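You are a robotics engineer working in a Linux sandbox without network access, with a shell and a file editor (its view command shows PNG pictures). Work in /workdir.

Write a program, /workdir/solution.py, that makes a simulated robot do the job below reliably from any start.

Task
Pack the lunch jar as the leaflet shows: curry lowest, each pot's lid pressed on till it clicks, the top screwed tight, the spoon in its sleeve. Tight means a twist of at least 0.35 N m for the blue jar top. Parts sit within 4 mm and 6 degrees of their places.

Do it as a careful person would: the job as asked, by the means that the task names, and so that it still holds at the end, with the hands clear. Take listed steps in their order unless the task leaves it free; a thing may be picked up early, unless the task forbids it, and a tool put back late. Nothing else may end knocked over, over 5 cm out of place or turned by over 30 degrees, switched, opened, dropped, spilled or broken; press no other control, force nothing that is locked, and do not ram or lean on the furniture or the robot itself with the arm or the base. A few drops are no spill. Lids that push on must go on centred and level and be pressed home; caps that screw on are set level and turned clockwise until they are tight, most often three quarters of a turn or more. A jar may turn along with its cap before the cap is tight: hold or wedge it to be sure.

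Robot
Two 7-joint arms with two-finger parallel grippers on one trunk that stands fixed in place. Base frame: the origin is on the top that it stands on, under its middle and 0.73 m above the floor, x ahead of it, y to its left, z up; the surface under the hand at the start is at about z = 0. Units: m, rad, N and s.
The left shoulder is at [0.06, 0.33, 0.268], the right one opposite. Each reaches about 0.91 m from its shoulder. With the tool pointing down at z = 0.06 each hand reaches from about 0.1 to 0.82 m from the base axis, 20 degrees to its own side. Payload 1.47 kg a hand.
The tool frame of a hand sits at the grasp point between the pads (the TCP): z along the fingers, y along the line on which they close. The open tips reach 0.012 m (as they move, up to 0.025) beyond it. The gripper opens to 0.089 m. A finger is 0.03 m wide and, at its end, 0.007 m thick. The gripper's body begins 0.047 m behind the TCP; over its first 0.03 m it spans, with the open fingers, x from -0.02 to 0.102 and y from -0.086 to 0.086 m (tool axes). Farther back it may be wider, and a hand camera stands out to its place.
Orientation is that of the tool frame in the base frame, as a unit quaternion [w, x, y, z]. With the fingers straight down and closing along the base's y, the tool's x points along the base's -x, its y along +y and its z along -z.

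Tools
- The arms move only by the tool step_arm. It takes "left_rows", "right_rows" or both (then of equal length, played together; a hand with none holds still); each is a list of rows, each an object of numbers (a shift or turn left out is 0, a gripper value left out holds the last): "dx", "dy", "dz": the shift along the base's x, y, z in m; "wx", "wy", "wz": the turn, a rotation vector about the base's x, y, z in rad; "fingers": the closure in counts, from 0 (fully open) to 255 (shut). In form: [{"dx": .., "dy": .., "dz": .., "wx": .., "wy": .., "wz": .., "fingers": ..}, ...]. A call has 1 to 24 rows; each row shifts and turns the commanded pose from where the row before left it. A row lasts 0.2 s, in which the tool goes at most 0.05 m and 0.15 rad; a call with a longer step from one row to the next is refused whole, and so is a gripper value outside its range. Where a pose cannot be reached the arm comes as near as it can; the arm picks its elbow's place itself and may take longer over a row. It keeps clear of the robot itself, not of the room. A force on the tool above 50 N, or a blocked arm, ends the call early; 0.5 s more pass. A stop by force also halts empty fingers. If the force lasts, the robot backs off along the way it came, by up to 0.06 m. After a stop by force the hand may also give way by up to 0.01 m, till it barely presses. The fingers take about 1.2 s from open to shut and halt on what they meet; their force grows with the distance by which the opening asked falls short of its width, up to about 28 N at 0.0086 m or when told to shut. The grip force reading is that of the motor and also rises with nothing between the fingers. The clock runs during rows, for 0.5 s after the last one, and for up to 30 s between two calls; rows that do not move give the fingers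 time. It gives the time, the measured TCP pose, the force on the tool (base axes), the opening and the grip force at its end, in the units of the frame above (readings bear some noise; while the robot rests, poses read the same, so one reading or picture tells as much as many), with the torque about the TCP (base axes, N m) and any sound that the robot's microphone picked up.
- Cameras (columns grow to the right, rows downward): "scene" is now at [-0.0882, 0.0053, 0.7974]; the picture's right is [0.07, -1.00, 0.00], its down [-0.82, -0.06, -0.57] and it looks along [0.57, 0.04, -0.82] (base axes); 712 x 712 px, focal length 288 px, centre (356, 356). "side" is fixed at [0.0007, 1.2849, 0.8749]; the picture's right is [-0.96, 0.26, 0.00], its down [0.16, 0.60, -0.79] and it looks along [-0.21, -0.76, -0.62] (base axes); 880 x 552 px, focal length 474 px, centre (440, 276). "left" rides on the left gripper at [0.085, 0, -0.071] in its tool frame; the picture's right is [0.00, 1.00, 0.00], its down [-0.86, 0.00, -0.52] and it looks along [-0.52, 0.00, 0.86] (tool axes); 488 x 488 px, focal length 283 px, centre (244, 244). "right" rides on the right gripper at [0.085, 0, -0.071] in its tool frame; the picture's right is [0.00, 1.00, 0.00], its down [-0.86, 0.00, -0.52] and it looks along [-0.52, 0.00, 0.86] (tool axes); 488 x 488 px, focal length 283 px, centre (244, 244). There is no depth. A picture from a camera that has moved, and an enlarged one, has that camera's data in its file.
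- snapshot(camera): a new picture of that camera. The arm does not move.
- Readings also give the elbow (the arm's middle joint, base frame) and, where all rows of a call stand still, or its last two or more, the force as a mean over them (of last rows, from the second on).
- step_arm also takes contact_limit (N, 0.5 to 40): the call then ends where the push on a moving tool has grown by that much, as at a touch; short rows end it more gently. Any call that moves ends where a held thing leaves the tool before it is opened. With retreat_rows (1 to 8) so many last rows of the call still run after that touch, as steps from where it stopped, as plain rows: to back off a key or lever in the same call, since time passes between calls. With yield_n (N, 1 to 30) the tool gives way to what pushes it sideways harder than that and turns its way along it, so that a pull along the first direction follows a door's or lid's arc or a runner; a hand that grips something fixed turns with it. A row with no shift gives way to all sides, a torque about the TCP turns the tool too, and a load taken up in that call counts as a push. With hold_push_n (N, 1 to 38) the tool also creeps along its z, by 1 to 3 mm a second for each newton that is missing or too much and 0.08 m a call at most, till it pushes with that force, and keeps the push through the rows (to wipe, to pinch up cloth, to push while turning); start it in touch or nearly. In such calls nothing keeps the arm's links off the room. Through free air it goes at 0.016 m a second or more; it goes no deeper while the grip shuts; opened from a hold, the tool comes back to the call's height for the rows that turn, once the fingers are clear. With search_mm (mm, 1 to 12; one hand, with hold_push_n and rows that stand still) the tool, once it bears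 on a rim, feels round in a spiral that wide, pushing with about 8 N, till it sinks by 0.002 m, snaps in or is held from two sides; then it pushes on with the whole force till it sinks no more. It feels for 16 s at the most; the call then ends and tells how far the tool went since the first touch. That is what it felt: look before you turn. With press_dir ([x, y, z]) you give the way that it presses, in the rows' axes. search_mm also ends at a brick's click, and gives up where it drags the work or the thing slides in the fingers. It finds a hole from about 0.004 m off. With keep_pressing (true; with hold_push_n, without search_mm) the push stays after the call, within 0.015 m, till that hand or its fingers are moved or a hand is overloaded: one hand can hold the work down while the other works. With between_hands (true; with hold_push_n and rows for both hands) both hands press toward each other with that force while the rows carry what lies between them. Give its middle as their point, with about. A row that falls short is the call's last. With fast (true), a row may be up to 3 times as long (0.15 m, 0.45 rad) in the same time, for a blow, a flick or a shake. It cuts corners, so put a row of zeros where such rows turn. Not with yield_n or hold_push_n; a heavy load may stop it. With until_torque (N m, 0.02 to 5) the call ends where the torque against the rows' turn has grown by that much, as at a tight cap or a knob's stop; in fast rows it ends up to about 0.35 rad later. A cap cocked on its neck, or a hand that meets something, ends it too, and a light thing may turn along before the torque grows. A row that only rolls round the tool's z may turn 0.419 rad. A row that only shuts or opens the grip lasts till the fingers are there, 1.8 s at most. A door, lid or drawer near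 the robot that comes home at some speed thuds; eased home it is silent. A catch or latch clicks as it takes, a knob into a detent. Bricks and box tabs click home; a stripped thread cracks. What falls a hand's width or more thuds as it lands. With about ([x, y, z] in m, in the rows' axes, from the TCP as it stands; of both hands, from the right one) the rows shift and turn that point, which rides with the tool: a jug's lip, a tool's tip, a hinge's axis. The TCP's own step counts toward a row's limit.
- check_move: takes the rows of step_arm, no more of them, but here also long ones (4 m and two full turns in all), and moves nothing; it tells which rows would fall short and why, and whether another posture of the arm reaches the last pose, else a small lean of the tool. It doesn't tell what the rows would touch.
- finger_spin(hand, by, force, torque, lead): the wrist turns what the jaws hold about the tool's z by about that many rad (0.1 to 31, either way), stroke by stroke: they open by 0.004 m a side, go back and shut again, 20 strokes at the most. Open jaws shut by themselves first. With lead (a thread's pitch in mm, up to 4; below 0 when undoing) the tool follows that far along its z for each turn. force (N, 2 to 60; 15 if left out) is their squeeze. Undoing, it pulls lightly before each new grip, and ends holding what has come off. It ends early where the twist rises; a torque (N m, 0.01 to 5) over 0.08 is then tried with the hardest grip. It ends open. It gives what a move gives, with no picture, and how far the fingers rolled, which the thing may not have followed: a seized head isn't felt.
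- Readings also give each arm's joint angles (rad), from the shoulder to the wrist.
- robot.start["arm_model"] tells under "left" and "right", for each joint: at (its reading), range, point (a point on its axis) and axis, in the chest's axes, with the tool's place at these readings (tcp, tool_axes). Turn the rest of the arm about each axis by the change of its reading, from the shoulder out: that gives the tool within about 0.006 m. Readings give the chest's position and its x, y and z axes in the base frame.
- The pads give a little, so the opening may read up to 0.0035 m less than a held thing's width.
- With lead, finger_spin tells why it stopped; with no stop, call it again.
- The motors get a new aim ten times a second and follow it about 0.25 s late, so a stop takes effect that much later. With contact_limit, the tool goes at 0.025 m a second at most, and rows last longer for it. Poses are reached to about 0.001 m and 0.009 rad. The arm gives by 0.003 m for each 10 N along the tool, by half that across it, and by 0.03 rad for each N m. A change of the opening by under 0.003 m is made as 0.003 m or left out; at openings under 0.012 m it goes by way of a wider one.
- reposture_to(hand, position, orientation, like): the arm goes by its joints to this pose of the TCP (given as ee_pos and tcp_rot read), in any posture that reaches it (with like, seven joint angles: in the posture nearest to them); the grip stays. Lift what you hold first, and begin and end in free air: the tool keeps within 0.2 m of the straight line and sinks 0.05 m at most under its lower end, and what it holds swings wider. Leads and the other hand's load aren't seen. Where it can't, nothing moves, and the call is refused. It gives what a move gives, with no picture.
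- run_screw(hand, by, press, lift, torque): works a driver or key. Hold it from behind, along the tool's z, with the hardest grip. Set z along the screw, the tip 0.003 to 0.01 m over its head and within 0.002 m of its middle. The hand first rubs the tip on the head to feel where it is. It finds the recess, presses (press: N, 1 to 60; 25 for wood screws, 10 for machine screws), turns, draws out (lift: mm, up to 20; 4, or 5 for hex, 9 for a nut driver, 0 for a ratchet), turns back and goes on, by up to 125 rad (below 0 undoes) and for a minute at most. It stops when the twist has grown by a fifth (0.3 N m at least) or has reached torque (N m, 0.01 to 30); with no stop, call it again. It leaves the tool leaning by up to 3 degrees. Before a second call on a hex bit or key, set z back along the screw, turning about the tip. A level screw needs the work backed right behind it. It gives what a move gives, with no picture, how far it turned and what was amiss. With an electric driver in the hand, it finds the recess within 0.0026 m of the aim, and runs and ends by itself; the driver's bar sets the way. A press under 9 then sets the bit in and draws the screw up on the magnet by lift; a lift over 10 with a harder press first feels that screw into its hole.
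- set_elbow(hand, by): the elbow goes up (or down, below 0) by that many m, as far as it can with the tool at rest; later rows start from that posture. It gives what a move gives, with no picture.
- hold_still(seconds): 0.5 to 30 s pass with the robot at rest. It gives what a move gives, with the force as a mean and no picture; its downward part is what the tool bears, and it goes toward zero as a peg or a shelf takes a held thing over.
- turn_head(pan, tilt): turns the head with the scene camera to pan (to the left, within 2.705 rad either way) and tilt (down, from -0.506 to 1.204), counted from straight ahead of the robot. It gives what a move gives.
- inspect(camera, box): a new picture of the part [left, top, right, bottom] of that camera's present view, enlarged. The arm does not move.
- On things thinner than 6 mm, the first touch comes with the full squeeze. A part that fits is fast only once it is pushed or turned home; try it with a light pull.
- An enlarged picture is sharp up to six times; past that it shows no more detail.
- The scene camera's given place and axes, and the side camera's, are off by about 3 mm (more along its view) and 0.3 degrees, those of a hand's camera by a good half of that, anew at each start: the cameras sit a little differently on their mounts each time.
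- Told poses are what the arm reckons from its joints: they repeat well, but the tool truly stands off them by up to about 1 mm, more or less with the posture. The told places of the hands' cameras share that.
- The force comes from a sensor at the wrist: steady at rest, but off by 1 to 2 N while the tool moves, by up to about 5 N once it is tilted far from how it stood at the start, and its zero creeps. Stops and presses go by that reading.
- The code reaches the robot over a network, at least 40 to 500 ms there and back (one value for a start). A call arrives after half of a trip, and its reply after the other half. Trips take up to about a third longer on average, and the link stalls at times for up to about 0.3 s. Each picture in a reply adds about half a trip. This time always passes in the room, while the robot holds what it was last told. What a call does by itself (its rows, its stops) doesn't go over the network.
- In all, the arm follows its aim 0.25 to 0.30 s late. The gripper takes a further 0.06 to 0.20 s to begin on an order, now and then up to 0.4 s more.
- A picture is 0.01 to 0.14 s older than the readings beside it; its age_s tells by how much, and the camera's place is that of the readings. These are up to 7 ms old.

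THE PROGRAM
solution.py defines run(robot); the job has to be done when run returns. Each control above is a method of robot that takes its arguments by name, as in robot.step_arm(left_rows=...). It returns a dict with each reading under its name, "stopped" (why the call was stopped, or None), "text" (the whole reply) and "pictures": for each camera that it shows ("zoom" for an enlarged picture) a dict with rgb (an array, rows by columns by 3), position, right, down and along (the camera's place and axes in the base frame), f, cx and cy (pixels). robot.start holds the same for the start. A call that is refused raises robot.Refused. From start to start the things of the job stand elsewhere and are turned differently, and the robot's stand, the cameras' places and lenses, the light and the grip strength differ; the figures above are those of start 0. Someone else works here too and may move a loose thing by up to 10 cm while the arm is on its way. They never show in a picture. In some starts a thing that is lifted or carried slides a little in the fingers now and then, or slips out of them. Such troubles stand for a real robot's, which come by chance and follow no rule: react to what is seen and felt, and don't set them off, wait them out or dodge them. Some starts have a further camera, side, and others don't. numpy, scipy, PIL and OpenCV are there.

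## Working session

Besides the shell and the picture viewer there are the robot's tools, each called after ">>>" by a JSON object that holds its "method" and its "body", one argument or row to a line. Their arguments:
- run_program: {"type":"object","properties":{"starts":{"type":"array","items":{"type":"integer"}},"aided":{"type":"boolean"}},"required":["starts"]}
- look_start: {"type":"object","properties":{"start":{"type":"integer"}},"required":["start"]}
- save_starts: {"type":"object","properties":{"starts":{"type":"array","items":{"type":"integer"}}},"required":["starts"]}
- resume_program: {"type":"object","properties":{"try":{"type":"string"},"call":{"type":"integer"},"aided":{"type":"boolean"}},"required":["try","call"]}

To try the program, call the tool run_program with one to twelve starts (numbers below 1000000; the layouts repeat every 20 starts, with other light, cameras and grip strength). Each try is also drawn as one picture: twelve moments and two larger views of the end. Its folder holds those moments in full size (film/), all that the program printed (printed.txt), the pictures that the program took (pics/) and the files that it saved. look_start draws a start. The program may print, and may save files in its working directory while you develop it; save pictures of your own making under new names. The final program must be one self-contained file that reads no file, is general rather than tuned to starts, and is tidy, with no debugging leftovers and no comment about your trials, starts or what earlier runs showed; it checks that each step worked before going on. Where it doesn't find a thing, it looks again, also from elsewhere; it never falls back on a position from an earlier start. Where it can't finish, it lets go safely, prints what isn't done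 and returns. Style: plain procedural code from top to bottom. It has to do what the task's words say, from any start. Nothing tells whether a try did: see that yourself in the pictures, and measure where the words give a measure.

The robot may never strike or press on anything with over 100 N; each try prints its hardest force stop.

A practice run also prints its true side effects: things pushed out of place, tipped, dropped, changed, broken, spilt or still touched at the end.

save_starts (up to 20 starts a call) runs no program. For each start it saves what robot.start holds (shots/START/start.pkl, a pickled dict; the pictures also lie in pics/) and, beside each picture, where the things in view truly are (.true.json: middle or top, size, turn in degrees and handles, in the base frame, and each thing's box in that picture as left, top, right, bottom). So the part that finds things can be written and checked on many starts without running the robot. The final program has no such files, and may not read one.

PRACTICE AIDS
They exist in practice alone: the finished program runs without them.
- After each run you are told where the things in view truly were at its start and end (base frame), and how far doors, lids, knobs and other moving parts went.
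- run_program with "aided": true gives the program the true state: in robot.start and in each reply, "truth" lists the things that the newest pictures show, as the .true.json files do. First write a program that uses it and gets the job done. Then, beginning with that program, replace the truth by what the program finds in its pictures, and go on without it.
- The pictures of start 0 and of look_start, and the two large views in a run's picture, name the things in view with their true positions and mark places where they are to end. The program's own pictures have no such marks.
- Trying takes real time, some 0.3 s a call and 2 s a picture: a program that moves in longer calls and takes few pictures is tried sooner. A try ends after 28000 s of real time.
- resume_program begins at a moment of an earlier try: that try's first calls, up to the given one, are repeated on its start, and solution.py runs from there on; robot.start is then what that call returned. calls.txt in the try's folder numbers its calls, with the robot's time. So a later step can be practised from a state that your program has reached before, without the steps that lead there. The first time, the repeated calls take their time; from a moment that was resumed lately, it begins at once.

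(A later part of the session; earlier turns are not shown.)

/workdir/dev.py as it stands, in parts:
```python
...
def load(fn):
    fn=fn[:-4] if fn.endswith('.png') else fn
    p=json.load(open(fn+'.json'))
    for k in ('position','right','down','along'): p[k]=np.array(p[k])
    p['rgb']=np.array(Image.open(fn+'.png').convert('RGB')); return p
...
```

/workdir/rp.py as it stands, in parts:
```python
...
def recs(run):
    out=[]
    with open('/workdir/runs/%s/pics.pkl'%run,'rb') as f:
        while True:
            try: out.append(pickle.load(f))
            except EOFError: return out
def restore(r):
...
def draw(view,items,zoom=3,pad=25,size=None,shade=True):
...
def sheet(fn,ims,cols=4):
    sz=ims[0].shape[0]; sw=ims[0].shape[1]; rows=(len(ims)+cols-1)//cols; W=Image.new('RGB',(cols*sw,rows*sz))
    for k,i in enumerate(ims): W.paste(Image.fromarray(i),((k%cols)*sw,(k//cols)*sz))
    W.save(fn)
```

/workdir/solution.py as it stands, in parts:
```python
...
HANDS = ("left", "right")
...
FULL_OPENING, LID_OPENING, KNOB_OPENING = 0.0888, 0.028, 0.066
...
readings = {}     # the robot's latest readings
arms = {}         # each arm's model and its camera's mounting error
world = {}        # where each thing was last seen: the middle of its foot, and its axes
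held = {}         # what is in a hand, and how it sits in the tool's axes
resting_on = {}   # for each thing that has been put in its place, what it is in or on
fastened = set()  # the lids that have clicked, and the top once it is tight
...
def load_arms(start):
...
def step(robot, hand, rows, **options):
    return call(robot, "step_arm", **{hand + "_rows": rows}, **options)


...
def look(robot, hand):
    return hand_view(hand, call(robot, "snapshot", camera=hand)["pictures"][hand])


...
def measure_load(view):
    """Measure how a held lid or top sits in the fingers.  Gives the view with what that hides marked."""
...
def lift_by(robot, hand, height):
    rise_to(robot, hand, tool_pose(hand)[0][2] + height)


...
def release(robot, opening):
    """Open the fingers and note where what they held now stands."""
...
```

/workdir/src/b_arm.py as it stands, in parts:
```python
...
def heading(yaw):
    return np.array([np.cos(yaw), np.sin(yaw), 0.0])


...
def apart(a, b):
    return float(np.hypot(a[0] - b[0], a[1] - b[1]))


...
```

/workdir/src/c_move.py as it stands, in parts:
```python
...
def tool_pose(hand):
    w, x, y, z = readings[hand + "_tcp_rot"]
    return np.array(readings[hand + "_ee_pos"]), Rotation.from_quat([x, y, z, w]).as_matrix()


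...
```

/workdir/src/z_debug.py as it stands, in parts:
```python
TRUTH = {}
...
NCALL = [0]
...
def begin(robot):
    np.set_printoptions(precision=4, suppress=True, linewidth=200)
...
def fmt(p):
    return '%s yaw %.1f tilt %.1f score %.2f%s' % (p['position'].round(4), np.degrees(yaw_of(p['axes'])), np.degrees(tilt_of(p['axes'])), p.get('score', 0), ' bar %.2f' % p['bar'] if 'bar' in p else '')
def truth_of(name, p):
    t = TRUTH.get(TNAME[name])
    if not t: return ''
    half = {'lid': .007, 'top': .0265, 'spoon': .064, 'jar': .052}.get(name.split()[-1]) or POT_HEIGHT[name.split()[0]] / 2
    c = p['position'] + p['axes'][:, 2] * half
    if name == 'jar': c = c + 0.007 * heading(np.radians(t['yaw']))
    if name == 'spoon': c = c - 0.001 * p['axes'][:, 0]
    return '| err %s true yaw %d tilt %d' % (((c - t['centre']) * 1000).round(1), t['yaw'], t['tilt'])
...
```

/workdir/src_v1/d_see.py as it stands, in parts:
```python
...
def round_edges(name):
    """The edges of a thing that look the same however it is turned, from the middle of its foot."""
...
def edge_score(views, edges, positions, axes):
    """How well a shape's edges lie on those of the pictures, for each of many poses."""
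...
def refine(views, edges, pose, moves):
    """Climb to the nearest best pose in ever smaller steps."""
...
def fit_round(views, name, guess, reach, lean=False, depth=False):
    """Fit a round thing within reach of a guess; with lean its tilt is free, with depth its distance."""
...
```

```bash
cd /workdir && cat runs/021_start0/log.txt | cut -c1-220
```

```text
0 0s TROUBLE reposture_to was refused: it found no way there; nothing moved
5 6s found top [ 0.3766 -0.1551  0.012 ] yaw 0.0 tilt 0.0 score 1.07 | err [-2.4  0.9 -0.5] true yaw 175 tilt 0
5 6s found jar [0.2634 0.0012 0.012 ] yaw 0.0 tilt 0.0 score 0.73 | err [-1.6  1.2  0. ] true yaw -90 tilt 0
5 6s found green lid [0.3694 0.2698 0.012 ] yaw 38.2 tilt 0.6 score 0.97 | err [-1.7  1.8 -0. ] true yaw 39 tilt 0
5 6s found red lid [ 0.2316 -0.2677  0.012 ] yaw -90.2 tilt 2.1 score 1.00 | err [-3.2  0.4 -0. ] true yaw -90 tilt 0
5 6s found yellow lid [0.2323 0.2516 0.012 ] yaw 91.6 tilt 1.0 score 1.01 | err [-2.8  1.5 -0. ] true yaw -90 tilt 0
5 6s found green pot [0.3524 0.1354 0.012 ] yaw 0.0 tilt 0.0 score 0.59 | err [-2.6  1.4  0. ] true yaw 89 tilt 0
5 6s found red pot [ 0.2319 -0.1435  0.012 ] yaw 0.0 tilt 0.0 score 0.82 | err [-3.1  1.5  0. ] true yaw -90 tilt 0
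5 6s found yellow pot [0.2324 0.1267 0.012 ] yaw 0.0 tilt 0.0 score 0.80 | err [-2.6  1.7  0. ] true yaw -90 tilt 0
5 6s plan over the jar right 0.4 [ 1.02 -0.26  0.    2.34 -0.    1.05 -1.6 ] tilt 0
12 23s calibrate right [264.5   0.4   0.3   1.3   1.1] res 0.38
12 23s sleeve [0.2645 0.0004 0.012 ] yaw -90.2 tilt 0.0 score 0.42 | err [-0.5  0.4 -0. ] true yaw -90 tilt 0
12 23s plan over the jar left 0.4 [ 1.02 -0.26  0.    2.35 -0.    1.05 -1.6 ] tilt 0
21 41s calibrate left [265.2   0.8   0.1   1.8  -0.6] res 0.51
21 41s sleeve [0.2652 0.0008 0.012 ] yaw -90.2 tilt 0.0 score 0.49 | err [ 0.2  0.8 -0. ] true yaw -90 tilt 0
21 41s plan to lift the yellow lid right 2.7 [ 1.12  0.69  0.2   1.63 -0.17  0.84 -0.21] tilt 0
26 52s measure yellow lid [0.2344 0.25   0.012 ] yaw -89.8 tilt 0.7 score 1.18 moved [ 2.1 -1.6  0. ] | err [-0.6  0.1 -0. ] true yaw -90 tilt 0
28 56s measure yellow lid [0.2346 0.25   0.0124] yaw -89.6 tilt 0.6 score 1.12 moved [0.2 0.  0.4] | err [-0.3  0.   0.4] true yaw -90 tilt 0
33 65s weight 0.5
34 65s load yellow lid 0.91 [-0.6 -0.1 29.7] tilt [ 0.4 -0.1] w 0.0141 | err [-0.3 -0.4  0. ] true yaw -89 tilt 0
34 65s plan to place the yellow lid right 1.0 [ 1.21  0.29  0.    2.17  0.01  0.68 -0.37] tilt 0
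37 70s load yellow lid 0.90 [-0.4  0.3 29.9] tilt [ 0.  -0.2] w 0.0141 | err [ 0.1 -0.5  0.4] true yaw -90 tilt 0
37 70s measure yellow pot [0.2344 0.1253 0.012 ] yaw 0.0 tilt 0.0 score 0.89 moved [ 2.  -1.4  0. ] | err [-0.6  0.3  0. ] true yaw -90 tilt 0
40 76s load yellow lid 0.92 [-0.5  0.3 29.2] tilt [ 0.2 -0.2] w 0.0141 | err [-0.8  0.1  1.1] true yaw -90 tilt 0
40 76s measure yellow pot [0.2347 0.1249 0.012 ] yaw 0.0 tilt 0.0 score 0.73 moved [ 0.3 -0.4  0. ] | err [-0.3 -0.1  0. ] true yaw -90 tilt 0
41 81s    step_arm ['stopped in row 15 (right hand): the force on the tool changed by as much as was '] [0.2349, 0.1257, 0.0733] [0.0, 0.0, 0.8] 0.0141
41 81s lid short 0.0021
43 84s plan to press the yellow lid right 0.8 [ 1.2   0.29  0.    2.17 -0.    0.68 -0.37] tilt 0
47 87s measure yellow lid [0.234  0.1256 0.0435] yaw -89.6 tilt 0.6 score 1.15 moved [-0.6  0.7  0.5] | err [-0.9 -0.4  0.5] true yaw -90 tilt 0
49 91s measure yellow lid [0.2344 0.1257 0.0437] yaw -89.5 tilt 0.3 score 1.10 moved [0.4 0.  0.2] | err [-0.5 -0.3  0.7] true yaw -90 tilt 0
51 97s    step_arm ['heard: snap'] [0.2357, 0.1268, 0.0684] [-0.5, -1.1, 19.3] 0.0288
52 98s plan to lift the yellow pot right 0.8 [ 1.21  0.29  0.    2.16 -0.    0.7  -0.37] tilt 0
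56 102s measure yellow lid [0.2347 0.1258 0.0421] yaw -89.6 tilt 0.7 score 1.13 moved [ 0.3  0.1 -1.6] | err [-0.2 -0.2  0.1] true yaw -90 tilt 0
58 106s measure yellow lid [0.2348 0.1259 0.0425] yaw -89.7 tilt 0.5 score 1.10 moved [0.  0.2 0.4] | err [-0.2 -0.1  0.5] true yaw -90 tilt 0
63 115s weight 3.38
64 115s load yellow lid 1.01 [-0.5  0.2 30.6] tilt [ 0.3 -0.2] w 0.0141 | err [ 0.  -0.4  0.8] true yaw -90 tilt 0
64 115s plan to place the yellow lid right 0.1 [ 1.01 -0.    0.    2.53  0.01  0.62 -0.56] tilt 0
67 120s load yellow lid 0.90 [-0.6 -0.1 30.6] tilt [0.1 0. ] w 0.0141 | err [-0.2  0.2  0. ] true yaw -90 tilt 0
67 120s measure jar [0.264  0.0002 0.012 ] yaw 0.0 tilt 0.0 score 0.87 moved [-1.3 -0.6  0. ] | err [-1.   0.2  0. ] true yaw -90 tilt 0
70 125s load yellow lid 0.94 [-0.5 -0.2 30.3] tilt [ 0.3 -0.2] w 0.0141 | err [0.  0.6 0.4] true yaw -90 tilt 0
70 125s measure jar [0.2645 0.0005 0.012 ] yaw 0.0 tilt 0.0 score 0.84 moved [0.5 0.2 0. ] | err [-0.5  0.5  0. ] true yaw -90 tilt 0
73 135s pot short 0.0008 [0.2654 0.0007 0.0838]
76 138s measure yellow lid [ 0.2641 -0.0031  0.0464] yaw 89.9 tilt 6.4 score 0.55 moved [-1.  -3.6 -3.6] | err [-0.5 -4.8 -3.7] true yaw -90 tilt 0
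76 138s plan to lift the green lid left 0.5 [ 0.19 -0.1   0.    2.8  -0.    0.44  0.86] tilt 0
81 148s measure green lid [0.3708 0.2686 0.0116] yaw 39.7 tilt 1.8 score 1.16 moved [ 1.4 -1.1 -0.4] | err [-0.   0.7 -0.4] true yaw 39 tilt 0
83 151s measure green lid [0.3708 0.2685 0.0122] yaw 38.9 tilt 0.6 score 1.13 moved [ 0.  -0.2  0.6] | err [-0.1  0.5  0.2] true yaw 39 tilt 0
88 161s weight 0.44
89 161s load green lid 0.93 [ 0.1  0.1 30.3] tilt [0.9 0. ] w 0.0141 | err [-0.1  0.5  0.2] true yaw 39 tilt 0
89 161s plan to place the green lid left 0.1 [ 0.59 -0.09  0.    2.68 -0.02  0.54  0.6 ] tilt 1
92 165s load green lid 0.79 [ 0.3 -1.  30.2] tilt [0.8 0.1] w 0.0141 | err [0.4 0.8 0.3] true yaw 0 tilt 0
92 165s measure green pot [0.3554 0.1352 0.012 ] yaw 0.0 tilt 0.0 score 0.88 moved [ 3.  -0.2  0. ] | err [0.4 1.2 0. ] true yaw 89 tilt 0
95 170s load green lid 0.72 [-0.4 -0.6 30.2] tilt [ 1.1 -0.4] w 0.0141 | err [-0.2  1.3 -0.1] true yaw 0 tilt 1
95 170s measure green pot [0.3549 0.1346 0.012 ] yaw 0.0 tilt 0.0 score 0.46 moved [-0.5 -0.7  0. ] | err [-0.1  0.6  0. ] true yaw 89 tilt 0
96 174s    step_arm ['stopped in row 11 (left hand): the force on the tool changed by as much as was a'] [0.355, 0.1336, 0.0764] [-0.1, 0.1, 0.4] 0.0141
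96 174s lid short 0.0082
98 176s plan to press the green lid left 0.0 [ 0.59 -0.07  0.    2.66 -0.    0.55  0.59] tilt 0
102 180s measure green lid [0.3554 0.1332 0.042 ] yaw 0.1 tilt 5.2 score 1.13 moved [ 0.5 -1.3  3. ] | err [ 0.1  0.8 -0. ] true yaw 0 tilt 5
102 180s TROUBLE the green lid lies askew on the green pot
108 187s found top [ 0.3765 -0.1551  0.012 ] yaw 0.0 tilt 0.0 score 1.07 | err [-2.5  0.9 -0.5] true yaw 175 tilt 0
108 187s found jar [0.2641 0.0014 0.012 ] yaw 0.0 tilt 0.0 score 0.76 | err [-0.9  1.4  0. ] true yaw -90 tilt 0
108 187s found green lid [0.3737 0.1404 0.012 ] yaw -0.6 tilt 11.0 score 0.91 | err [ 17.3   7.5 -30.1] true yaw 0 tilt 5
108 187s found red lid [ 0.2315 -0.2678  0.012 ] yaw 89.4 tilt 1.9 score 1.00 | err [-3.3  0.3 -0. ] true yaw -90 tilt 0
108 187s found green pot [0.3643 0.2185 0.012 ] yaw 0.0 tilt 0.0 score 0.15 | err [ 9.3 84.5  0. ] true yaw 89 tilt 0
108 187s found red pot [ 0.2319 -0.1434  0.012 ] yaw 0.0 tilt 0.0 score 0.82 | err [-3.1  1.6  0. ] true yaw -90 tilt 0
108 187s plan over the board left 0.2 [ 0.57 -0.83  0.    2.42 -0.    1.55  0.57] tilt 0
110 191s found green pot [0.4027 0.206  0.012 ] yaw 0.0 tilt 0.0 score 0.13 | err [47.7 72.   0. ] true yaw 89 tilt 0
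110 191s plan over the board right 0.3 [ 0.25 -0.85  0.2   2.41  0.15  1.57  0.38] tilt 0
113 196s found green pot [ 0.1417 -0.5567  0.012 ] yaw 0.0 tilt 0.0 score 0.03 | err [-213.3 -690.7    0. ] true yaw 89 tilt 0
113 196s plan over the board right 0.3 [ 0.79 -0.32  0.2   2.06  0.06  1.39  0.97] tilt 0
115 199s found green pot [0.3852 0.2054 0.012 ] yaw 0.0 tilt 0.0 score 0.07 | err [30.2 71.4  0. ] true yaw 89 tilt 0
115 199s plan over the board left 0.6 [-0.06 -0.66  0.4   2.28  0.24  1.49  2.75] tilt 0
118 205s found green pot [0.4038 0.2031 0.012 ] yaw 0.0 tilt 0.0 score 0.10 | err [48.8 69.1  0. ] true yaw 89 tilt 0
118 205s plan over the board right 0.6 [-0.05 -0.66  0.4   2.27  0.24  1.49  2.76] tilt 0
121 212s found green pot [0.3688 0.0799 0.012 ] yaw 0.0 tilt 0.0 score 0.25 | err [ 13.8 -54.1   0. ] true yaw 89 tilt 0
121 212s TROUBLE not to be seen: green pot
125 216s found top [ 0.3765 -0.1551  0.012 ] yaw 0.0 tilt 0.0 score 1.07 | err [-2.5  0.9 -0.5] true yaw 175 tilt 0
125 216s found jar [0.264  0.0014 0.012 ] yaw 0.0 tilt 0.0 score 0.76 | err [-1.   1.4  0. ] true yaw -90 tilt 0
125 216s found green lid [0.3738 0.1403 0.012 ] yaw -0.7 tilt 11.0 score 0.92 | err [ 17.5   7.4 -30.1] true yaw 0 tilt 5
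125 216s found red lid [ 0.2314 -0.2678  0.012 ] yaw 89.6 tilt 2.1 score 1.00 | err [-3.4  0.3 -0. ] true yaw -90 tilt 0
125 216s found green pot [0.3644 0.2186 0.012 ] yaw 0.0 tilt 0.0 score 0.15 | err [ 9.4 84.6  0. ] true yaw 89 tilt 0
125 216s found red pot [ 0.2319 -0.1435  0.012 ] yaw 0.0 tilt 0.0 score 0.81 | err [-3.1  1.5  0. ] true yaw -90 tilt 0
125 216s plan over the board left 1.8 [ 0.51 -0.74  0.    2.37 -0.    1.51  0.51] tilt 0
127 221s found green pot [0.3873 0.2101 0.012 ] yaw 0.0 tilt 0.0 score 0.08 | err [32.3 76.1  0. ] true yaw 89 tilt 0
127 221s plan over the board right 1.9 [ 0.21 -0.75  0.2   2.36  0.14  1.52  0.35] tilt 0
130 227s found green pot [0.382  0.0855 0.012 ] yaw 0.0 tilt 0.0 score 0.15 | err [ 27.  -48.5   0. ] true yaw 89 tilt 0
130 227s plan over the board right 1.8 [ 0.96 -0.25  0.    2.01 -0.    1.38  0.96] tilt 0
132 230s found green pot [0.3868 0.0584 0.012 ] yaw 0.0 tilt 0.0 score 0.07 | err [ 31.8 -75.6   0. ] true yaw 89 tilt 0
132 230s plan over the board left 2.2 [-0.07 -0.56  0.4   2.22  0.21  1.45  2.75] tilt 0
135 238s found green pot [0.4071 0.1974 0.012 ] yaw 0.0 tilt 0.0 score 0.09 | err [52.1 63.4  0. ] true yaw 89 tilt 0
135 238s plan over the board right 2.2 [-0.06 -0.55  0.4   2.21  0.21  1.45  2.76] tilt 0
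138 244s found green pot [0.3709 0.0799 0.012 ] yaw 0.0 tilt 0.0 score 0.24 | err [ 15.9 -54.1   0. ] true yaw 89 tilt 0
138 244s TROUBLE not to be seen: green pot
142 249s found top [ 0.3765 -0.1551  0.012 ] yaw 0.0 tilt 0.0 score 1.07 | err [-2.5  0.9 -0.5] true yaw 175 tilt 0
142 249s found jar [0.264  0.0014 0.012 ] yaw 0.0 tilt 0.0 score 0.75 | err [-1.   1.4  0. ] true yaw -90 tilt 0
142 249s found green lid [0.3737 0.1404 0.012 ] yaw -0.6 tilt 11.0 score 0.92 | err [ 17.3   7.5 -30.1] true yaw 0 tilt 5
142 249s found red lid [ 0.2314 -0.2678  0.012 ] yaw 89.6 tilt 2.1 score 1.00 | err [-3.4  0.3 -0. ] true yaw -90 tilt 0
142 249s found green pot [0.364  0.2185 0.012 ] yaw 0.0 tilt 0.0 score 0.15 | err [ 9.  84.5  0. ] true yaw 89 tilt 0
142 249s found red pot [ 0.2319 -0.1434  0.012 ] yaw 0.0 tilt 0.0 score 0.81 | err [-3.1  1.6  0. ] true yaw -90 tilt 0
142 249s plan over the board left 3.3 [ 0.46 -0.64  0.    2.31 -0.    1.47  0.46] tilt 0
144 254s found green pot [0.3915 0.2072 0.012 ] yaw 0.0 tilt 0.0 score 0.09 | err [36.5 73.2  0. ] true yaw 89 tilt 0
144 254s plan over the board right 3.4 [ 0.18 -0.65  0.2   2.31  0.12  1.48  0.33] tilt 0
147 261s found green pot [0.384  0.0841 0.012 ] yaw 0.0 tilt 0.0 score 0.17 | err [ 29.  -49.9   0. ] true yaw 89 tilt 0
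147 261s plan over the board right 3.3 [ 0.9  -0.19  0.    1.96 -0.    1.38  0.9 ] tilt 0
149 264s found green pot [0.3903 0.0609 0.012 ] yaw 0.0 tilt 0.0 score 0.07 | err [ 35.3 -73.1   0. ] true yaw 89 tilt 0
149 264s plan over the board left 3.7 [-0.08 -0.46  0.4   2.15  0.17  1.42  2.76] tilt 0
152 272s found green pot [0.3821 0.2124 0.012 ] yaw 0.0 tilt 0.0 score 0.08 | err [27.1 78.4  0. ] true yaw 89 tilt 0
152 272s plan over the board right 3.8 [-0.34 -0.52  0.6   2.14  0.29  1.45  2.66] tilt 0
155 279s found green pot [0.3723 0.0808 0.012 ] yaw 0.0 tilt 0.0 score 0.23 | err [ 17.3 -53.2   0. ] true yaw 89 tilt 0
155 279s TROUBLE not to be seen: green pot
159 284s found top [ 0.3765 -0.1551  0.012 ] yaw 0.0 tilt 0.0 score 1.07 | err [-2.5  0.9 -0.5] true yaw 175 tilt 0
159 284s found jar [0.264  0.0014 0.012 ] yaw 0.0 tilt 0.0 score 0.76 | err [-1.   1.4  0. ] true yaw -90 tilt 0
159 284s found green lid [0.3737 0.1404 0.012 ] yaw -0.6 tilt 11.0 score 0.91 | err [ 17.3   7.5 -30.1] true yaw 0 tilt 5
159 284s found red lid [ 0.2314 -0.2678  0.012 ] yaw 89.6 tilt 2.1 score 1.00 | err [-3.4  0.3 -0. ] true yaw -90 tilt 0
159 284s found green pot [0.3643 0.2185 0.012 ] yaw 0.0 tilt 0.0 score 0.15 | err [ 9.3 84.5  0. ] true yaw 89 tilt 0
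159 284s found red pot [ 0.2319 -0.1434  0.012 ] yaw 0.0 tilt 0.0 score 0.81 | err [-3.1  1.6  0. ] true yaw -90 tilt 0
159 284s plan over the board left 4.3 [ 0.57 -0.83  0.    2.42 -0.    1.55  0.57] tilt 0
161 288s found green pot [0.4023 0.2077 0.012 ] yaw 0.0 tilt 0.0 score 0.12 | err [47.3 73.7  0. ] true yaw 89 tilt 0
161 288s plan over the board right 4.4 [ 0.25 -0.85  0.2   2.41  0.15  1.57  0.38] tilt 0
164 295s found green pot [ 0.0839 -0.0153  0.012 ] yaw 0.0 tilt 0.0 score 0.01 | err [-271.1 -149.3    0. ] true yaw 89 tilt 0
164 295s plan over the board right 4.3 [ 0.79 -0.32  0.2   2.06  0.06  1.39  0.97] tilt 0
166 298s found green pot [0.4248 0.1842 0.012 ] yaw 0.0 tilt 0.0 score 0.07 | err [69.8 50.2  0. ] true yaw 89 tilt 0
166 298s plan over the board left 4.6 [-0.06 -0.66  0.4   2.28  0.24  1.49  2.75] tilt 0
169 306s found green pot [0.4043 0.2025 0.012 ] yaw 0.0 tilt 0.0 score 0.10 | err [49.3 68.5  0. ] true yaw 89 tilt 0
169 306s plan over the board right 4.6 [-0.05 -0.66  0.4   2.27  0.24  1.49  2.76] tilt 0
172 312s found green pot [0.3688 0.0795 0.012 ] yaw 0.0 tilt 0.0 score 0.25 | err [ 13.8 -54.5   0. ] true yaw 89 tilt 0
172 312s TROUBLE not to be seen: green pot
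```

View /workdir/start0/pics/000_scene.png

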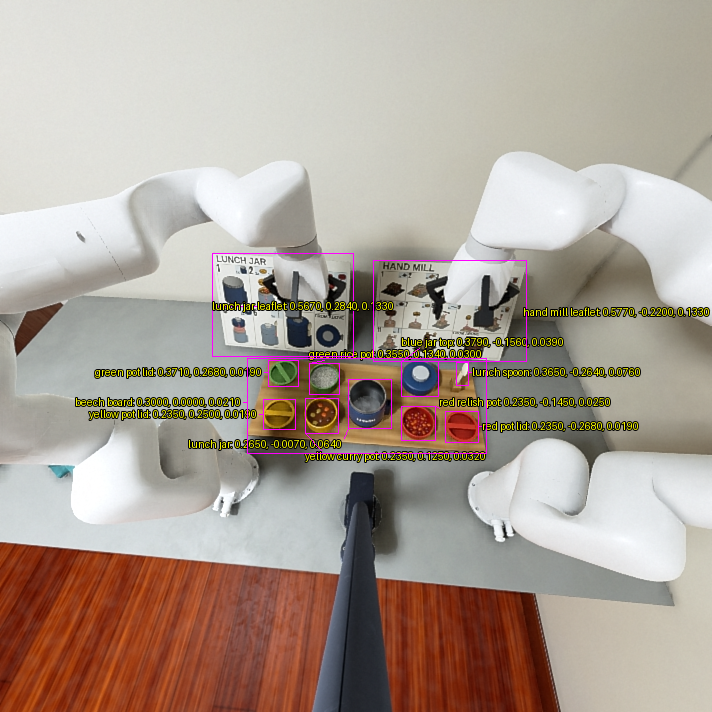

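```bash
cd /workdir && cat > probe.py <<'EOF'
"""probe.py RUN N body.py : solution.py = all parts + program state as of the last picture up to call N + body (defines probe(robot))"""
import sys, pickle, base64, glob, numpy as np
run, n, body = sys.argv[1], int(sys.argv[2]), sys.argv[3]
last = None
with open('/workdir/runs/%s/pics.pkl' % run, 'rb') as f:
    while True:
        try: r = pickle.load(f)
        except EOFError: break
        if r['n'] <= n: last = r
start = pickle.load(open('/workdir/shots/0/start.pkl', 'rb'))
def plain(x):
    if isinstance(x, np.ndarray): return {'__a': x.tolist()}
    if isinstance(x, dict): return {k: plain(v) for k, v in x.items()}
    if isinstance(x, (set, list, tuple)): return [plain(v) for v in x]
    if isinstance(x, np.generic): return x.item()
    return x
state = plain({k: last[k] for k in ('world', 'arms', 'held', 'resting_on', 'fastened')})
model = plain({k: start[k] for k in ('arm_model', 'chest position')})
src = ''.join(open(f).read() for f in sorted(glob.glob('/workdir/src/[a-g]_*.py')) + ['/workdir/src/z_debug.py'])
src += '''

STATE = %r
MODEL = %r
def unplain(x):
    if isinstance(x, dict): return np.array(x['__a']) if '__a' in x else {k: unplain(v) for k, v in x.items()}
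    return x
def run(robot):
    begin(robot); s = unplain(STATE); NCALL[0] = %d
    readings.update(robot.start); load_arms(MODEL)
    world.update(s['world']); held.update(s['held']); resting_on.update(s['resting_on']); fastened.update(s['fastened'])
    for h in HANDS: arms[h].update({'lens error': s['arms'][h]['lens'], 'calibrated': True})
    probe(robot)
''' % (state, model, n) + open(body).read()
open('/workdir/solution.py', 'w').write(src)
print('state from picture', last['n'])
EOF
cat > p1.py <<'EOF'
def show(tag, r, h):
    print(tag, r[h+'_ee_pos'], r[h+'_wrist_force'], r[h+'_torque'], r[h+'_gripper_width'], r['time_s'], [l[:200] for l in r['text'].split('\n') if not l.startswith(('left','right','time','chest','head pan'))])
def probe(robot):
    h = held['hand']
    show('start', readings, h)
    show('search', step(robot, h, [{}]*4, hold_push_n=3, search_mm=2), h)
    measure_load(look(robot, h))
    release(robot, LID_OPENING)
    lift_by(robot, h, 0.04)
    look(robot, h)
    print([(t['name'], t['centre'], t['tilt']) for t in TRUTH.values() if 'green' in t['name']])
EOF
python probe.py 021_start0 96 p1.py; grep -n "lid short" runs/021_start*/log.txt
```

```text
state from picture 95
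runs/021_start0/log.txt:27:41 81s lid short 0.0021
runs/021_start0/log.txt:55:96 174s lid short 0.0082
runs/021_start112/log.txt:26:41 81s lid short 0.0023
runs/021_start112/log.txt:54:96 180s lid short 0.0021
runs/021_start112/log.txt:85:150 275s lid short 0.0092
runs/021_start114/log.txt:26:41 73s lid short 0.0087
```

>>> {"method": "resume_program", "body": {
  "try": "021_start0",
  "call": 96,
  "aided": true
}}

```text
start 0: the program ran to its end; ended at 176 s after 5 calls; force stops 0; side effects: none; picture: runs/022_start0/film.png
truly, at the start (base frame, m): lunch jar middle [0.265, -0.007, 0.064], turned -90.0 degrees; yellow curry pot middle [0.235, 0.125, 0.032], turned -90.0 degrees; green rice pot middle [0.355, 0.134, 0.03], turned 89.0 degrees; red relish pot middle [0.235, -0.145, 0.025], turned -90.0 degrees; lunch spoon middle [0.365, -0.264, 0.076], turned -90.0 degrees; yellow pot lid middle [0.235, 0.25, 0.019], turned -90.0 degrees; green pot lid middle [0.371, 0.268, 0.019], turned 39.0 degrees; red pot lid middle [0.235, -0.268, 0.019], turned -90.0 degrees; blue jar top middle [0.379, -0.156, 0.039], turned 175.0 degrees; lunch jar leaflet middle [0.567, 0.284, 0.133], turned -92.0 degrees; hand mill leaflet middle [0.577, -0.22, 0.133], turned -90.0 degrees; beech board middle [0.3, 0.0, 0.021], turned -90.0 degrees
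truly, at the end (base frame, m): lunch jar middle [0.265, -0.006, 0.064], turned -89.0 degrees; yellow curry pot middle [0.265, 0.002, 0.04], turned -90.0 degrees; green rice pot middle [0.357, 0.134, 0.03], turned 88.0 degrees; red relish pot middle [0.235, -0.145, 0.025], turned -90.0 degrees; lunch spoon middle [0.365, -0.265, 0.076], turned -90.0 degrees; yellow pot lid middle [0.265, 0.002, 0.057], turned -90.0 degrees; green pot lid middle [0.357, 0.133, 0.046], turned 0.0 degrees; red pot lid middle [0.235, -0.268, 0.019], turned -90.0 degrees; blue jar top middle [0.379, -0.156, 0.039], turned 175.0 degrees; beech board middle [0.3, 0.0, 0.021], turned -90.0 degrees; lunch jar leaflet middle [0.567, 0.284, 0.133], turned -92.0 degrees; hand mill leaflet middle [0.577, -0.22, 0.133], turned -90.0 degrees
start [0.3555, 0.1333, 0.0753] [0.1, 0.3, 0.5] [-0.01, 0.03, 0.02] 0.0141 168.1 ["stopped in row 12 (left hand): the force on the tool changed by as much as was asked; the commanded pose now lies on the row's line, as far along as the tool got"]
search [0.3559, 0.1335, 0.0688] [-0.1, 0.3, 0.2] [-0.01, 0.02, 0.01] 0.0141 171.9 ['the left tool went since the first touch: [0.0003, 0.0002, -0.0062]', 'stopped in row 4 (left hand): it sank and bears again, or is held from two sides; the commanded pose is now the measured one']
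[('green rice pot', [0.357, 0.134, 0.03], 0), ('green pot lid', [0.357, 0.133, 0.046], 0)]
```

```bash
cd /workdir && sed -i "s/if 'green' in t\['name'\]/if NAME in t['name']/; s/    h = held\['hand'\]/    h = held['hand']; NAME = held['name'].split()[0]/; s/search_mm=2/search_mm=3/" p1.py && python probe.py 021_start112 150 p1.py; sed -n 78,90p runs/021_start112/log.txt | cut -c1-200
```

```text
state from picture 149
144 264s load red lid 0.73 [-1.9 -0.2 34.8] tilt [7.2 0.7] w 0.0139 | err [0.1 1.  0.4] true yaw 90 tilt 7
144 264s measure red pot [ 0.2348 -0.1441  0.012 ] yaw 0.0 tilt 0.0 score 0.92 moved [ 6.2 -0.8  0. ] | err [-0.2  0.9  0. ] true yaw -90 tilt 0
147 269s load red lid 0.73 [-1.6 -0.1 34.4] tilt [7.5 0.2] w 0.0139 | err [-0.5  0.6  0.2] true yaw 90 tilt 1
147 269s measure red pot [ 0.2341 -0.1476  0.012 ] yaw 0.0 tilt 0.0 score 0.44 moved [-0.8 -3.5  0. ] | err [-0.9 -2.6  0. ] true yaw -90 tilt 0
149 271s load red lid 0.72 [-2.  -0.1 35. ] tilt [7.5 0.3] w 0.0139 | err [-0.5  0.5 -0.2] true yaw 90 tilt 1
149 271s measure red pot [ 0.2348 -0.1477  0.012 ] yaw 0.0 tilt 0.0 score 0.39 moved [ 0.8 -0.1  0. ] | err [-0.2 -2.7  0. ] true yaw -90 tilt 0
150 275s    step_arm ['stopped in row 10 (left hand): the force on the tool changed by as much as was a'] [0.2349, -0.1451, 0.0722] [-0.3, 0.1, 0.6] 0.0139
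150 275s lid short 0.0092
152 278s plan to press the red lid left 1.0 [ 1.22  0.38  0.    2.08  0.    0.68 -0.35] tilt 0
156 282s measure red lid [ 0.2344 -0.1461  0.033 ] yaw -89.6 tilt 6.5 score 1.16 moved [-0.4  1.6  4. ] | err [-0.5  0.7 -1.1] true yaw 90 tilt 7
156 282s TROUBLE the red lid lies askew on the red pot
162 290s found top [ 0.3603 -0.1664  0.012 ] yaw 0.0 tilt 0.0 score 1.11 | err [-6.7  1.6 -0.5] true yaw -90 tilt 0
162 290s found jar [ 0.3658 -0.0104  0.012 ] yaw 0.0 tilt 0.0 score 0.73 | err [-5.2  0.7  0. ] true yaw 179 tilt 0
```

>>> {"method": "resume_program", "body": {
  "try": "021_start112",
  "call": 150,
  "aided": true
}}

```text
start 112: the program ran to its end; ended at 286 s after 5 calls; force stops 0; side effects: none; picture: runs/023_start112/film.png
truly, at the start (base frame, m): lunch jar middle [0.364, -0.011, 0.064], turned 179.0 degrees; yellow curry pot middle [0.235, 0.125, 0.032], turned -90.0 degrees; green rice pot middle [0.362, 0.163, 0.03], turned -13.0 degrees; red relish pot middle [0.235, -0.145, 0.025], turned -90.0 degrees; lunch spoon middle [0.365, -0.264, 0.076], turned -90.0 degrees; yellow pot lid middle [0.21, 0.308, 0.019], turned 48.0 degrees; green pot lid middle [0.369, 0.292, 0.019], turned 67.0 degrees; red pot lid middle [0.255, -0.315, 0.019], turned 75.0 degrees; blue jar top middle [0.367, -0.168, 0.039], turned -90.0 degrees; hand mill leaflet middle [0.577, -0.22, 0.133], turned -90.0 degrees; beech board middle [0.3, 0.0, 0.021], turned -90.0 degrees; lunch jar leaflet middle [0.564, 0.288, 0.133], turned -88.0 degrees
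truly, at the end (base frame, m): lunch jar middle [0.364, -0.011, 0.064], turned 179.0 degrees; yellow curry pot middle [0.372, -0.01, 0.04], turned -120.0 degrees; green rice pot middle [0.371, -0.012, 0.082], turned -44.0 degrees; red relish pot middle [0.237, -0.15, 0.025], turned -90.0 degrees; lunch spoon middle [0.365, -0.264, 0.076], turned -90.0 degrees; yellow pot lid middle [0.372, -0.01, 0.057], turned 0.0 degrees; green pot lid middle [0.371, -0.012, 0.097], turned -1.0 degrees; red pot lid middle [0.237, -0.151, 0.036], turned 90.0 degrees; blue jar top middle [0.367, -0.168, 0.039], turned -90.0 degrees; beech board middle [0.3, 0.0, 0.021], turned -90.0 degrees; hand mill leaflet middle [0.577, -0.22, 0.133], turned -90.0 degrees
start [0.2347, -0.145, 0.0723] [-0.3, 0.1, 0.6] [-0.01, -0.01, 0.02] 0.0139 274.6 ["stopped in row 10 (left hand): the force on the tool changed by as much as was asked; the commanded pose now lies on the row's line, as far along as the tool got"]
search [0.2374, -0.1476, 0.0641] [-0.2, 0.1, 1.4] [0.01, -0.04, 0.03] 0.0139 281.2 ['the left tool went since the first touch: [0.0027, -0.0022, -0.008]', 'stopped in row 4 (left hand): it sank and bears again, or is held from two sides; the commanded pose is now the measured one']
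[('red relish pot', [0.237, -0.15, 0.025], 0), ('red pot lid', [0.237, -0.151, 0.036], 0)]
```

```bash
cd /workdir && cat > t11.py <<'EOF'
from rp import *
ims=[]
for run,ns in (('021_start112',(144,147)),('021_start0',(92,95)),('021_start114',(37,40))):
    for r in recs(run):
        if r['n'] in ns:
            v=restore(r); v=measure_load(v); name=held['name'].replace('lid','pot')
            p=fit_round([v],name,{'position':world[name]['position'],'axes':np.eye(3)},0.004)
            print(run,r['n'],fmt(p),truth_of(name,p))
            ims.append(draw(v,[(round_edges(name),p)],size=480))
sheet('/tmp/a.png',ims,4)
EOF
python t11.py
```

```text
load red lid 0.73 [-1.9 -0.2 34.8] tilt [7.2 0.7] w 0.0139 | err [0.1 1.  0.4] true yaw 90 tilt 7
021_start112 144 [ 0.2313 -0.1447  0.012 ] yaw 0.0 tilt 0.0 score 0.42 | err [-3.7  0.3  0. ] true yaw -90 tilt 0
load red lid 0.73 [-1.6 -0.1 34.4] tilt [7.5 0.2] w 0.0139 | err [-0.5  0.6  0.2] true yaw 90 tilt 1
021_start112 147 [ 0.2341 -0.1476  0.012 ] yaw 0.0 tilt 0.0 score 0.44 | err [-0.9 -2.6  0. ] true yaw -90 tilt 0
load green lid 0.79 [ 0.3 -1.  30.2] tilt [0.8 0.1] w 0.0141 | err [0.4 0.8 0.3] true yaw 0 tilt 0
021_start0 92 [0.3554 0.1352 0.012 ] yaw 0.0 tilt 0.0 score 0.88 | err [0.4 1.2 0. ] true yaw 89 tilt 0
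load green lid 0.72 [-0.4 -0.6 30.2] tilt [ 1.1 -0.4] w 0.0141 | err [-0.2  1.3 -0.1] true yaw 0 tilt 1
021_start0 95 [0.3549 0.1346 0.012 ] yaw 0.0 tilt 0.0 score 0.46 | err [-0.1  0.6  0. ] true yaw 89 tilt 0
load yellow lid 0.87 [-0.7  0.6 28.5] tilt [0.2 0.4] w 0.014 | err [0.6 0.5 0.6] true yaw -91 tilt 0
021_start114 37 [0.2356 0.126  0.012 ] yaw 0.0 tilt 0.0 score 0.88 | err [0.6 1.  0. ] true yaw -90 tilt 0
load yellow lid 0.89 [-0.8  0.7 28.1] tilt [0.1 0.2] w 0.014 | err [1.  0.7 0.4] true yaw -91 tilt 0
021_start114 40 [0.2354 0.126  0.012 ] yaw 0.0 tilt 0.0 score 0.70 | err [0.4 1.  0. ] true yaw -90 tilt 0
```

View /tmp/a.png

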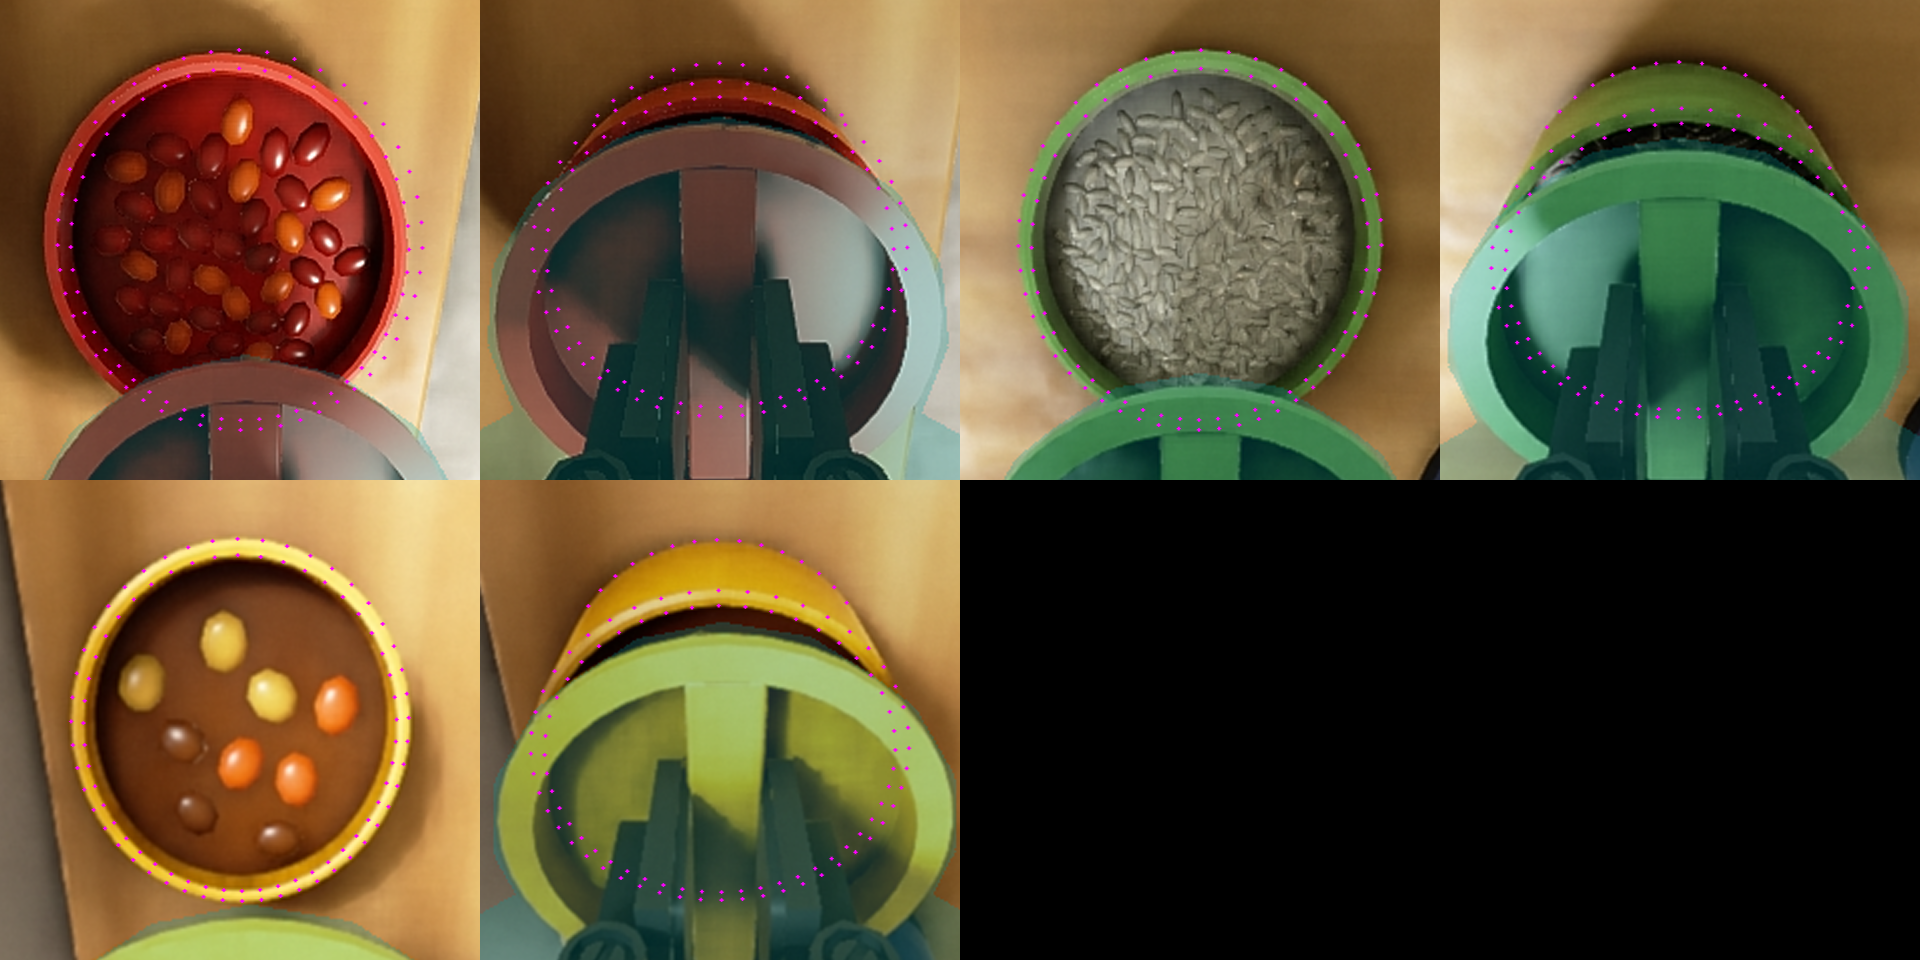

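```bash
cd /workdir && grep -n "TROUBLE\|stopped" runs/021_start102/log.txt | cut -c1-230 | head -30; grep -n "out of reach" -r runs/021_start102/calls.txt | head -3 | cut -c1-500; head -c 1500 runs/021_start102/calls.txt
```

```text
23:38 68s    step_arm ['stopped in row 5 (right hand): the held thing left the tool; the commanded pose '] [0.2296, 0.2855, 0.142] [0.0, 0.2, -0.2] 0.0
24:38 68s TROUBLE the right hand was stopped: stopped in row 5 (right hand): the held thing left the tool; the commanded pose is now the measured one
41:59 105s TROUBLE the right hand fell short
42:60 106s TROUBLE the right hand fell short
43:61 107s TROUBLE the right hand fell short
44:62 108s TROUBLE the right hand fell short
45:63 108s TROUBLE the right hand fell short
1 1.9 s reposture_to
2 4.7 s reposture_to
3 5.9 s turn_head
4 6.1 s snapshot
5 6.4 s inspect
6 13.1 s reposture_to
7 13.3 s snapshot
8 16.2 s step_arm
9 18.5 s reposture_to
10 20.5 s reposture_to
11 20.6 s snapshot
12 24.0 s reposture_to
13 24.2 s snapshot
14 27.6 s reposture_to
15 27.8 s snapshot
16 29.8 s step_arm
17 31.1 s step_arm
18 33.7 s reposture_to
19 37.3 s reposture_to
20 37.5 s snapshot
21 40.9 s reposture_to
22 41.0 s snapshot
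23 44.4 s reposture_to
24 44.6 s snapshot
25 46.3 s step_arm
26 49.1 s reposture_to
27 52.4 s reposture_to
28 54.3 s step_arm
29 54.5 s snapshot
30 57.7 s step_arm
31 57.9 s snapshot
32 61.1 s step_arm
33 62.3 s hold_still
34 63.8 s step_arm
35 64.9 s step_arm
36 66.1 s hold_still
37 66.3 s snapshot
38 68.4 s step_arm
39 69.9 s step_arm
40 71.2 s step_arm
41 74.0 s reposture_to
42 75.2 s turn_head
43 75.3 s snapshot
44 75.6 s inspect
45 81.9 s reposture_to
46 82.1 s snapshot
47 84.5 s reposture_to
48 89.0 s reposture_to
49 90.5 s step_arm
50 90.7 s snapshot
51 93.8 s step_arm
52 94.0 s snapshot
53 97.3 s step_arm
54 98.5 s hold_still
55 100.0 s step_arm
56 101.1 s step_arm
57 102.3 s hold_still
58 102.5 s snapshot
59 104.7 s step_arm
60 105.7 s step_arm
61 106.6 s step_arm
62 107.5 s step_arm
63 108.4 s step_arm
64 109.3 s step_arm
```

```bash
cd /workdir && cat > t12.py <<'EOF'
from rp import *
import glob,os
def dbg(*a): pass
# presence check at the low hover: score at the known place against scores at wrong places
for run in ('021_start0','021_start102','021_start112','021_start114'):
    log=[l.split() for l in open('runs/%s/log.txt'%run)]
    ns=[(int(l[0]),' '.join(l[3:5]) if l[4]=='pot' else l[3]) for l in log if l[2]=='measure' and (l[4]=='pot' or l[3]=='jar')]
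    R={r['n']:r for r in recs(run)}
    for n,name in ns:
        r=R[n]; v=restore(r); v=measure_load(v)
        z=tool_pose(held['hand'])[0]
        if apart(z,world[name]['position'])>0.02: continue
        k={'position':world[name]['position'],'axes':np.eye(3)}
        p=refine([v],round_edges(name),k,[.0005*X,.0005*Y])
        s0=edge_score([v],round_edges(name),k['position'][None],np.eye(3))[0]
        wrong=[refine([v],round_edges(name),{**k,'position':k['position']+d*heading(a)},[.0005*X,.0005*Y]) for d in (.012,.025,.06) for a in np.arange(8)*.8]
        wrong=[w['score'] for w in wrong if apart(w['position'],k['position'])>.006]
        print(run,n,name,'at known %.2f'%s0,'climbed %.2f'%p['score'],((p['position']-k['position'])*1e3).round(1),truth_of(name,p),'wrong max %.2f'%max(wrong), np.sort(wrong)[-4:].round(2))
EOF
python t12.py
```

```text
load yellow lid 0.90 [-0.4  0.3 29.9] tilt [ 0.  -0.2] w 0.0141 | err [ 0.1 -0.5  0.4] true yaw -90 tilt 0
load yellow lid 0.92 [-0.5  0.3 29.2] tilt [ 0.2 -0.2] w 0.0141 | err [-0.8  0.1  1.1] true yaw -90 tilt 0
021_start0 40 yellow pot at known 0.63 climbed 0.73 [ 0.3 -0.4  0. ] | err [-0.3 -0.1  0. ] true yaw -90 tilt 0 wrong max 0.17 [0.12 0.12 0.15 0.17]
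load yellow lid 0.90 [-0.6 -0.1 30.6] tilt [0.1 0. ] w 0.0141 | err [-0.2  0.2  0. ] true yaw -90 tilt 0
load yellow lid 0.94 [-0.5 -0.2 30.3] tilt [ 0.3 -0.2] w 0.0141 | err [0.  0.6 0.4] true yaw -90 tilt 0
021_start0 70 jar at known 0.73 climbed 0.85 [0.5 0.2 0. ] | err [-0.5  0.4  0. ] true yaw -90 tilt 0 wrong max 0.19 [0.16 0.16 0.18 0.19]
load green lid 0.79 [ 0.3 -1.  30.2] tilt [0.8 0.1] w 0.0141 | err [0.4 0.8 0.3] true yaw 0 tilt 0
load green lid 0.72 [-0.4 -0.6 30.2] tilt [ 1.1 -0.4] w 0.0141 | err [-0.2  1.3 -0.1] true yaw 0 tilt 1
021_start0 95 green pot at known 0.38 climbed 0.46 [-0.5 -0.7  0. ] | err [-0.1  0.5  0. ] true yaw 89 tilt 0 wrong max 0.20 [0.11 0.15 0.16 0.2 ]
load yellow lid 0.96 [-0.1 -0.2 29.2] tilt [ 0.5 -0.1] w 0.0139 | err [-1.5  0.9  0.9] true yaw 30 tilt 0
load yellow lid 0.95 [ 0.1 -0.2 28.9] tilt [-0.   0.3] w 0.0139 | err [-1.2  0.2  0.8] true yaw 30 tilt 1
021_start112 40 yellow pot at known 0.38 climbed 0.65 [-0.8 -0.2  0. ] | err [-1.6  0.7  0. ] true yaw -90 tilt 0 wrong max 0.14 [0.13 0.13 0.13 0.14]
load yellow lid 0.78 [-0.2 -0.2 30.9] tilt [0.4 0.1] w 0.0139 | err [-1.8  1.5  0. ] true yaw 0 tilt 0
load yellow lid 0.76 [-0.3  0.  30.4] tilt [ 0.  -0.1] w 0.0139 | err [-0.8  0.9  0.3] true yaw 0 tilt 1
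021_start112 70 jar at known 0.67 climbed 0.70 [-0.1 -0.4  0. ] | err [-0.7  0.9  0. ] true yaw 179 tilt 0 wrong max 0.17 [0.12 0.14 0.14 0.17]
load green lid 0.82 [-0.1 -1.1 28.8] tilt [ 0.4 -0.1] w 0.0139 | err [-0.7  0.8 -0.3] true yaw 30 tilt 0
load green lid 0.95 [-0.6 -0.5 28.3] tilt [ 0.5 -0. ] w 0.0139 | err [-0.6 -0.1  0.6] true yaw 31 tilt 0
021_start112 95 green pot at known 0.51 climbed 0.57 [-0.2 -0.3  0. ] | err [-0.5  0.4  0. ] true yaw -13 tilt 0 wrong max 0.18 [0.12 0.15 0.16 0.18]
load green lid 0.76 [-0.4 -0.6 31.4] tilt [ 0.4 -0.2] w 0.0139 | err [-0.   0.5  0.5] true yaw -1 tilt 0
load green lid 0.77 [-0.8 -1.1 31. ] tilt [0.6 0.1] w 0.0139 | err [-0.8  0.7 -0.2] true yaw -1 tilt 0
021_start112 125 jar at known 0.61 climbed 0.65 [-0.6 -0.   0. ] | err [-0.9  0.9  0. ] true yaw 179 tilt 0 wrong max 0.18 [0.13 0.15 0.17 0.18]
load red lid 0.73 [-1.9 -0.2 34.8] tilt [7.2 0.7] w 0.0139 | err [0.1 1.  0.4] true yaw 90 tilt 7
load red lid 0.73 [-1.6 -0.1 34.4] tilt [7.5 0.2] w 0.0139 | err [-0.5  0.6  0.2] true yaw 90 tilt 1
021_start112 147 red pot at known 0.32 climbed 0.34 [ 0.1 -0.3  0. ] | err [-0.1  0.7  0. ] true yaw -90 tilt 0 wrong max 0.24 [0.14 0.17 0.17 0.24]
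load red lid 0.72 [-2.  -0.1 35. ] tilt [7.5 0.3] w 0.0139 | err [-0.5  0.5 -0.2] true yaw 90 tilt 1
021_start112 149 red pot at known 0.38 climbed 0.38 [ 0. -0.  0.] | err [-0.9 -2.6  0. ] true yaw -90 tilt 0 wrong max 0.19 [0.12 0.14 0.14 0.19]
load yellow lid 0.87 [-0.7  0.6 28.5] tilt [0.2 0.4] w 0.014 | err [0.6 0.5 0.6] true yaw -91 tilt 0
load yellow lid 0.89 [-0.8  0.7 28.1] tilt [0.1 0.2] w 0.014 | err [1.  0.7 0.4] true yaw -91 tilt 0
021_start114 40 yellow pot at known 0.68 climbed 0.70 [-0.3  0.   0. ] | err [0.4 1.1 0. ] true yaw -90 tilt 0 wrong max 0.21 [0.15 0.16 0.17 0.21]
```

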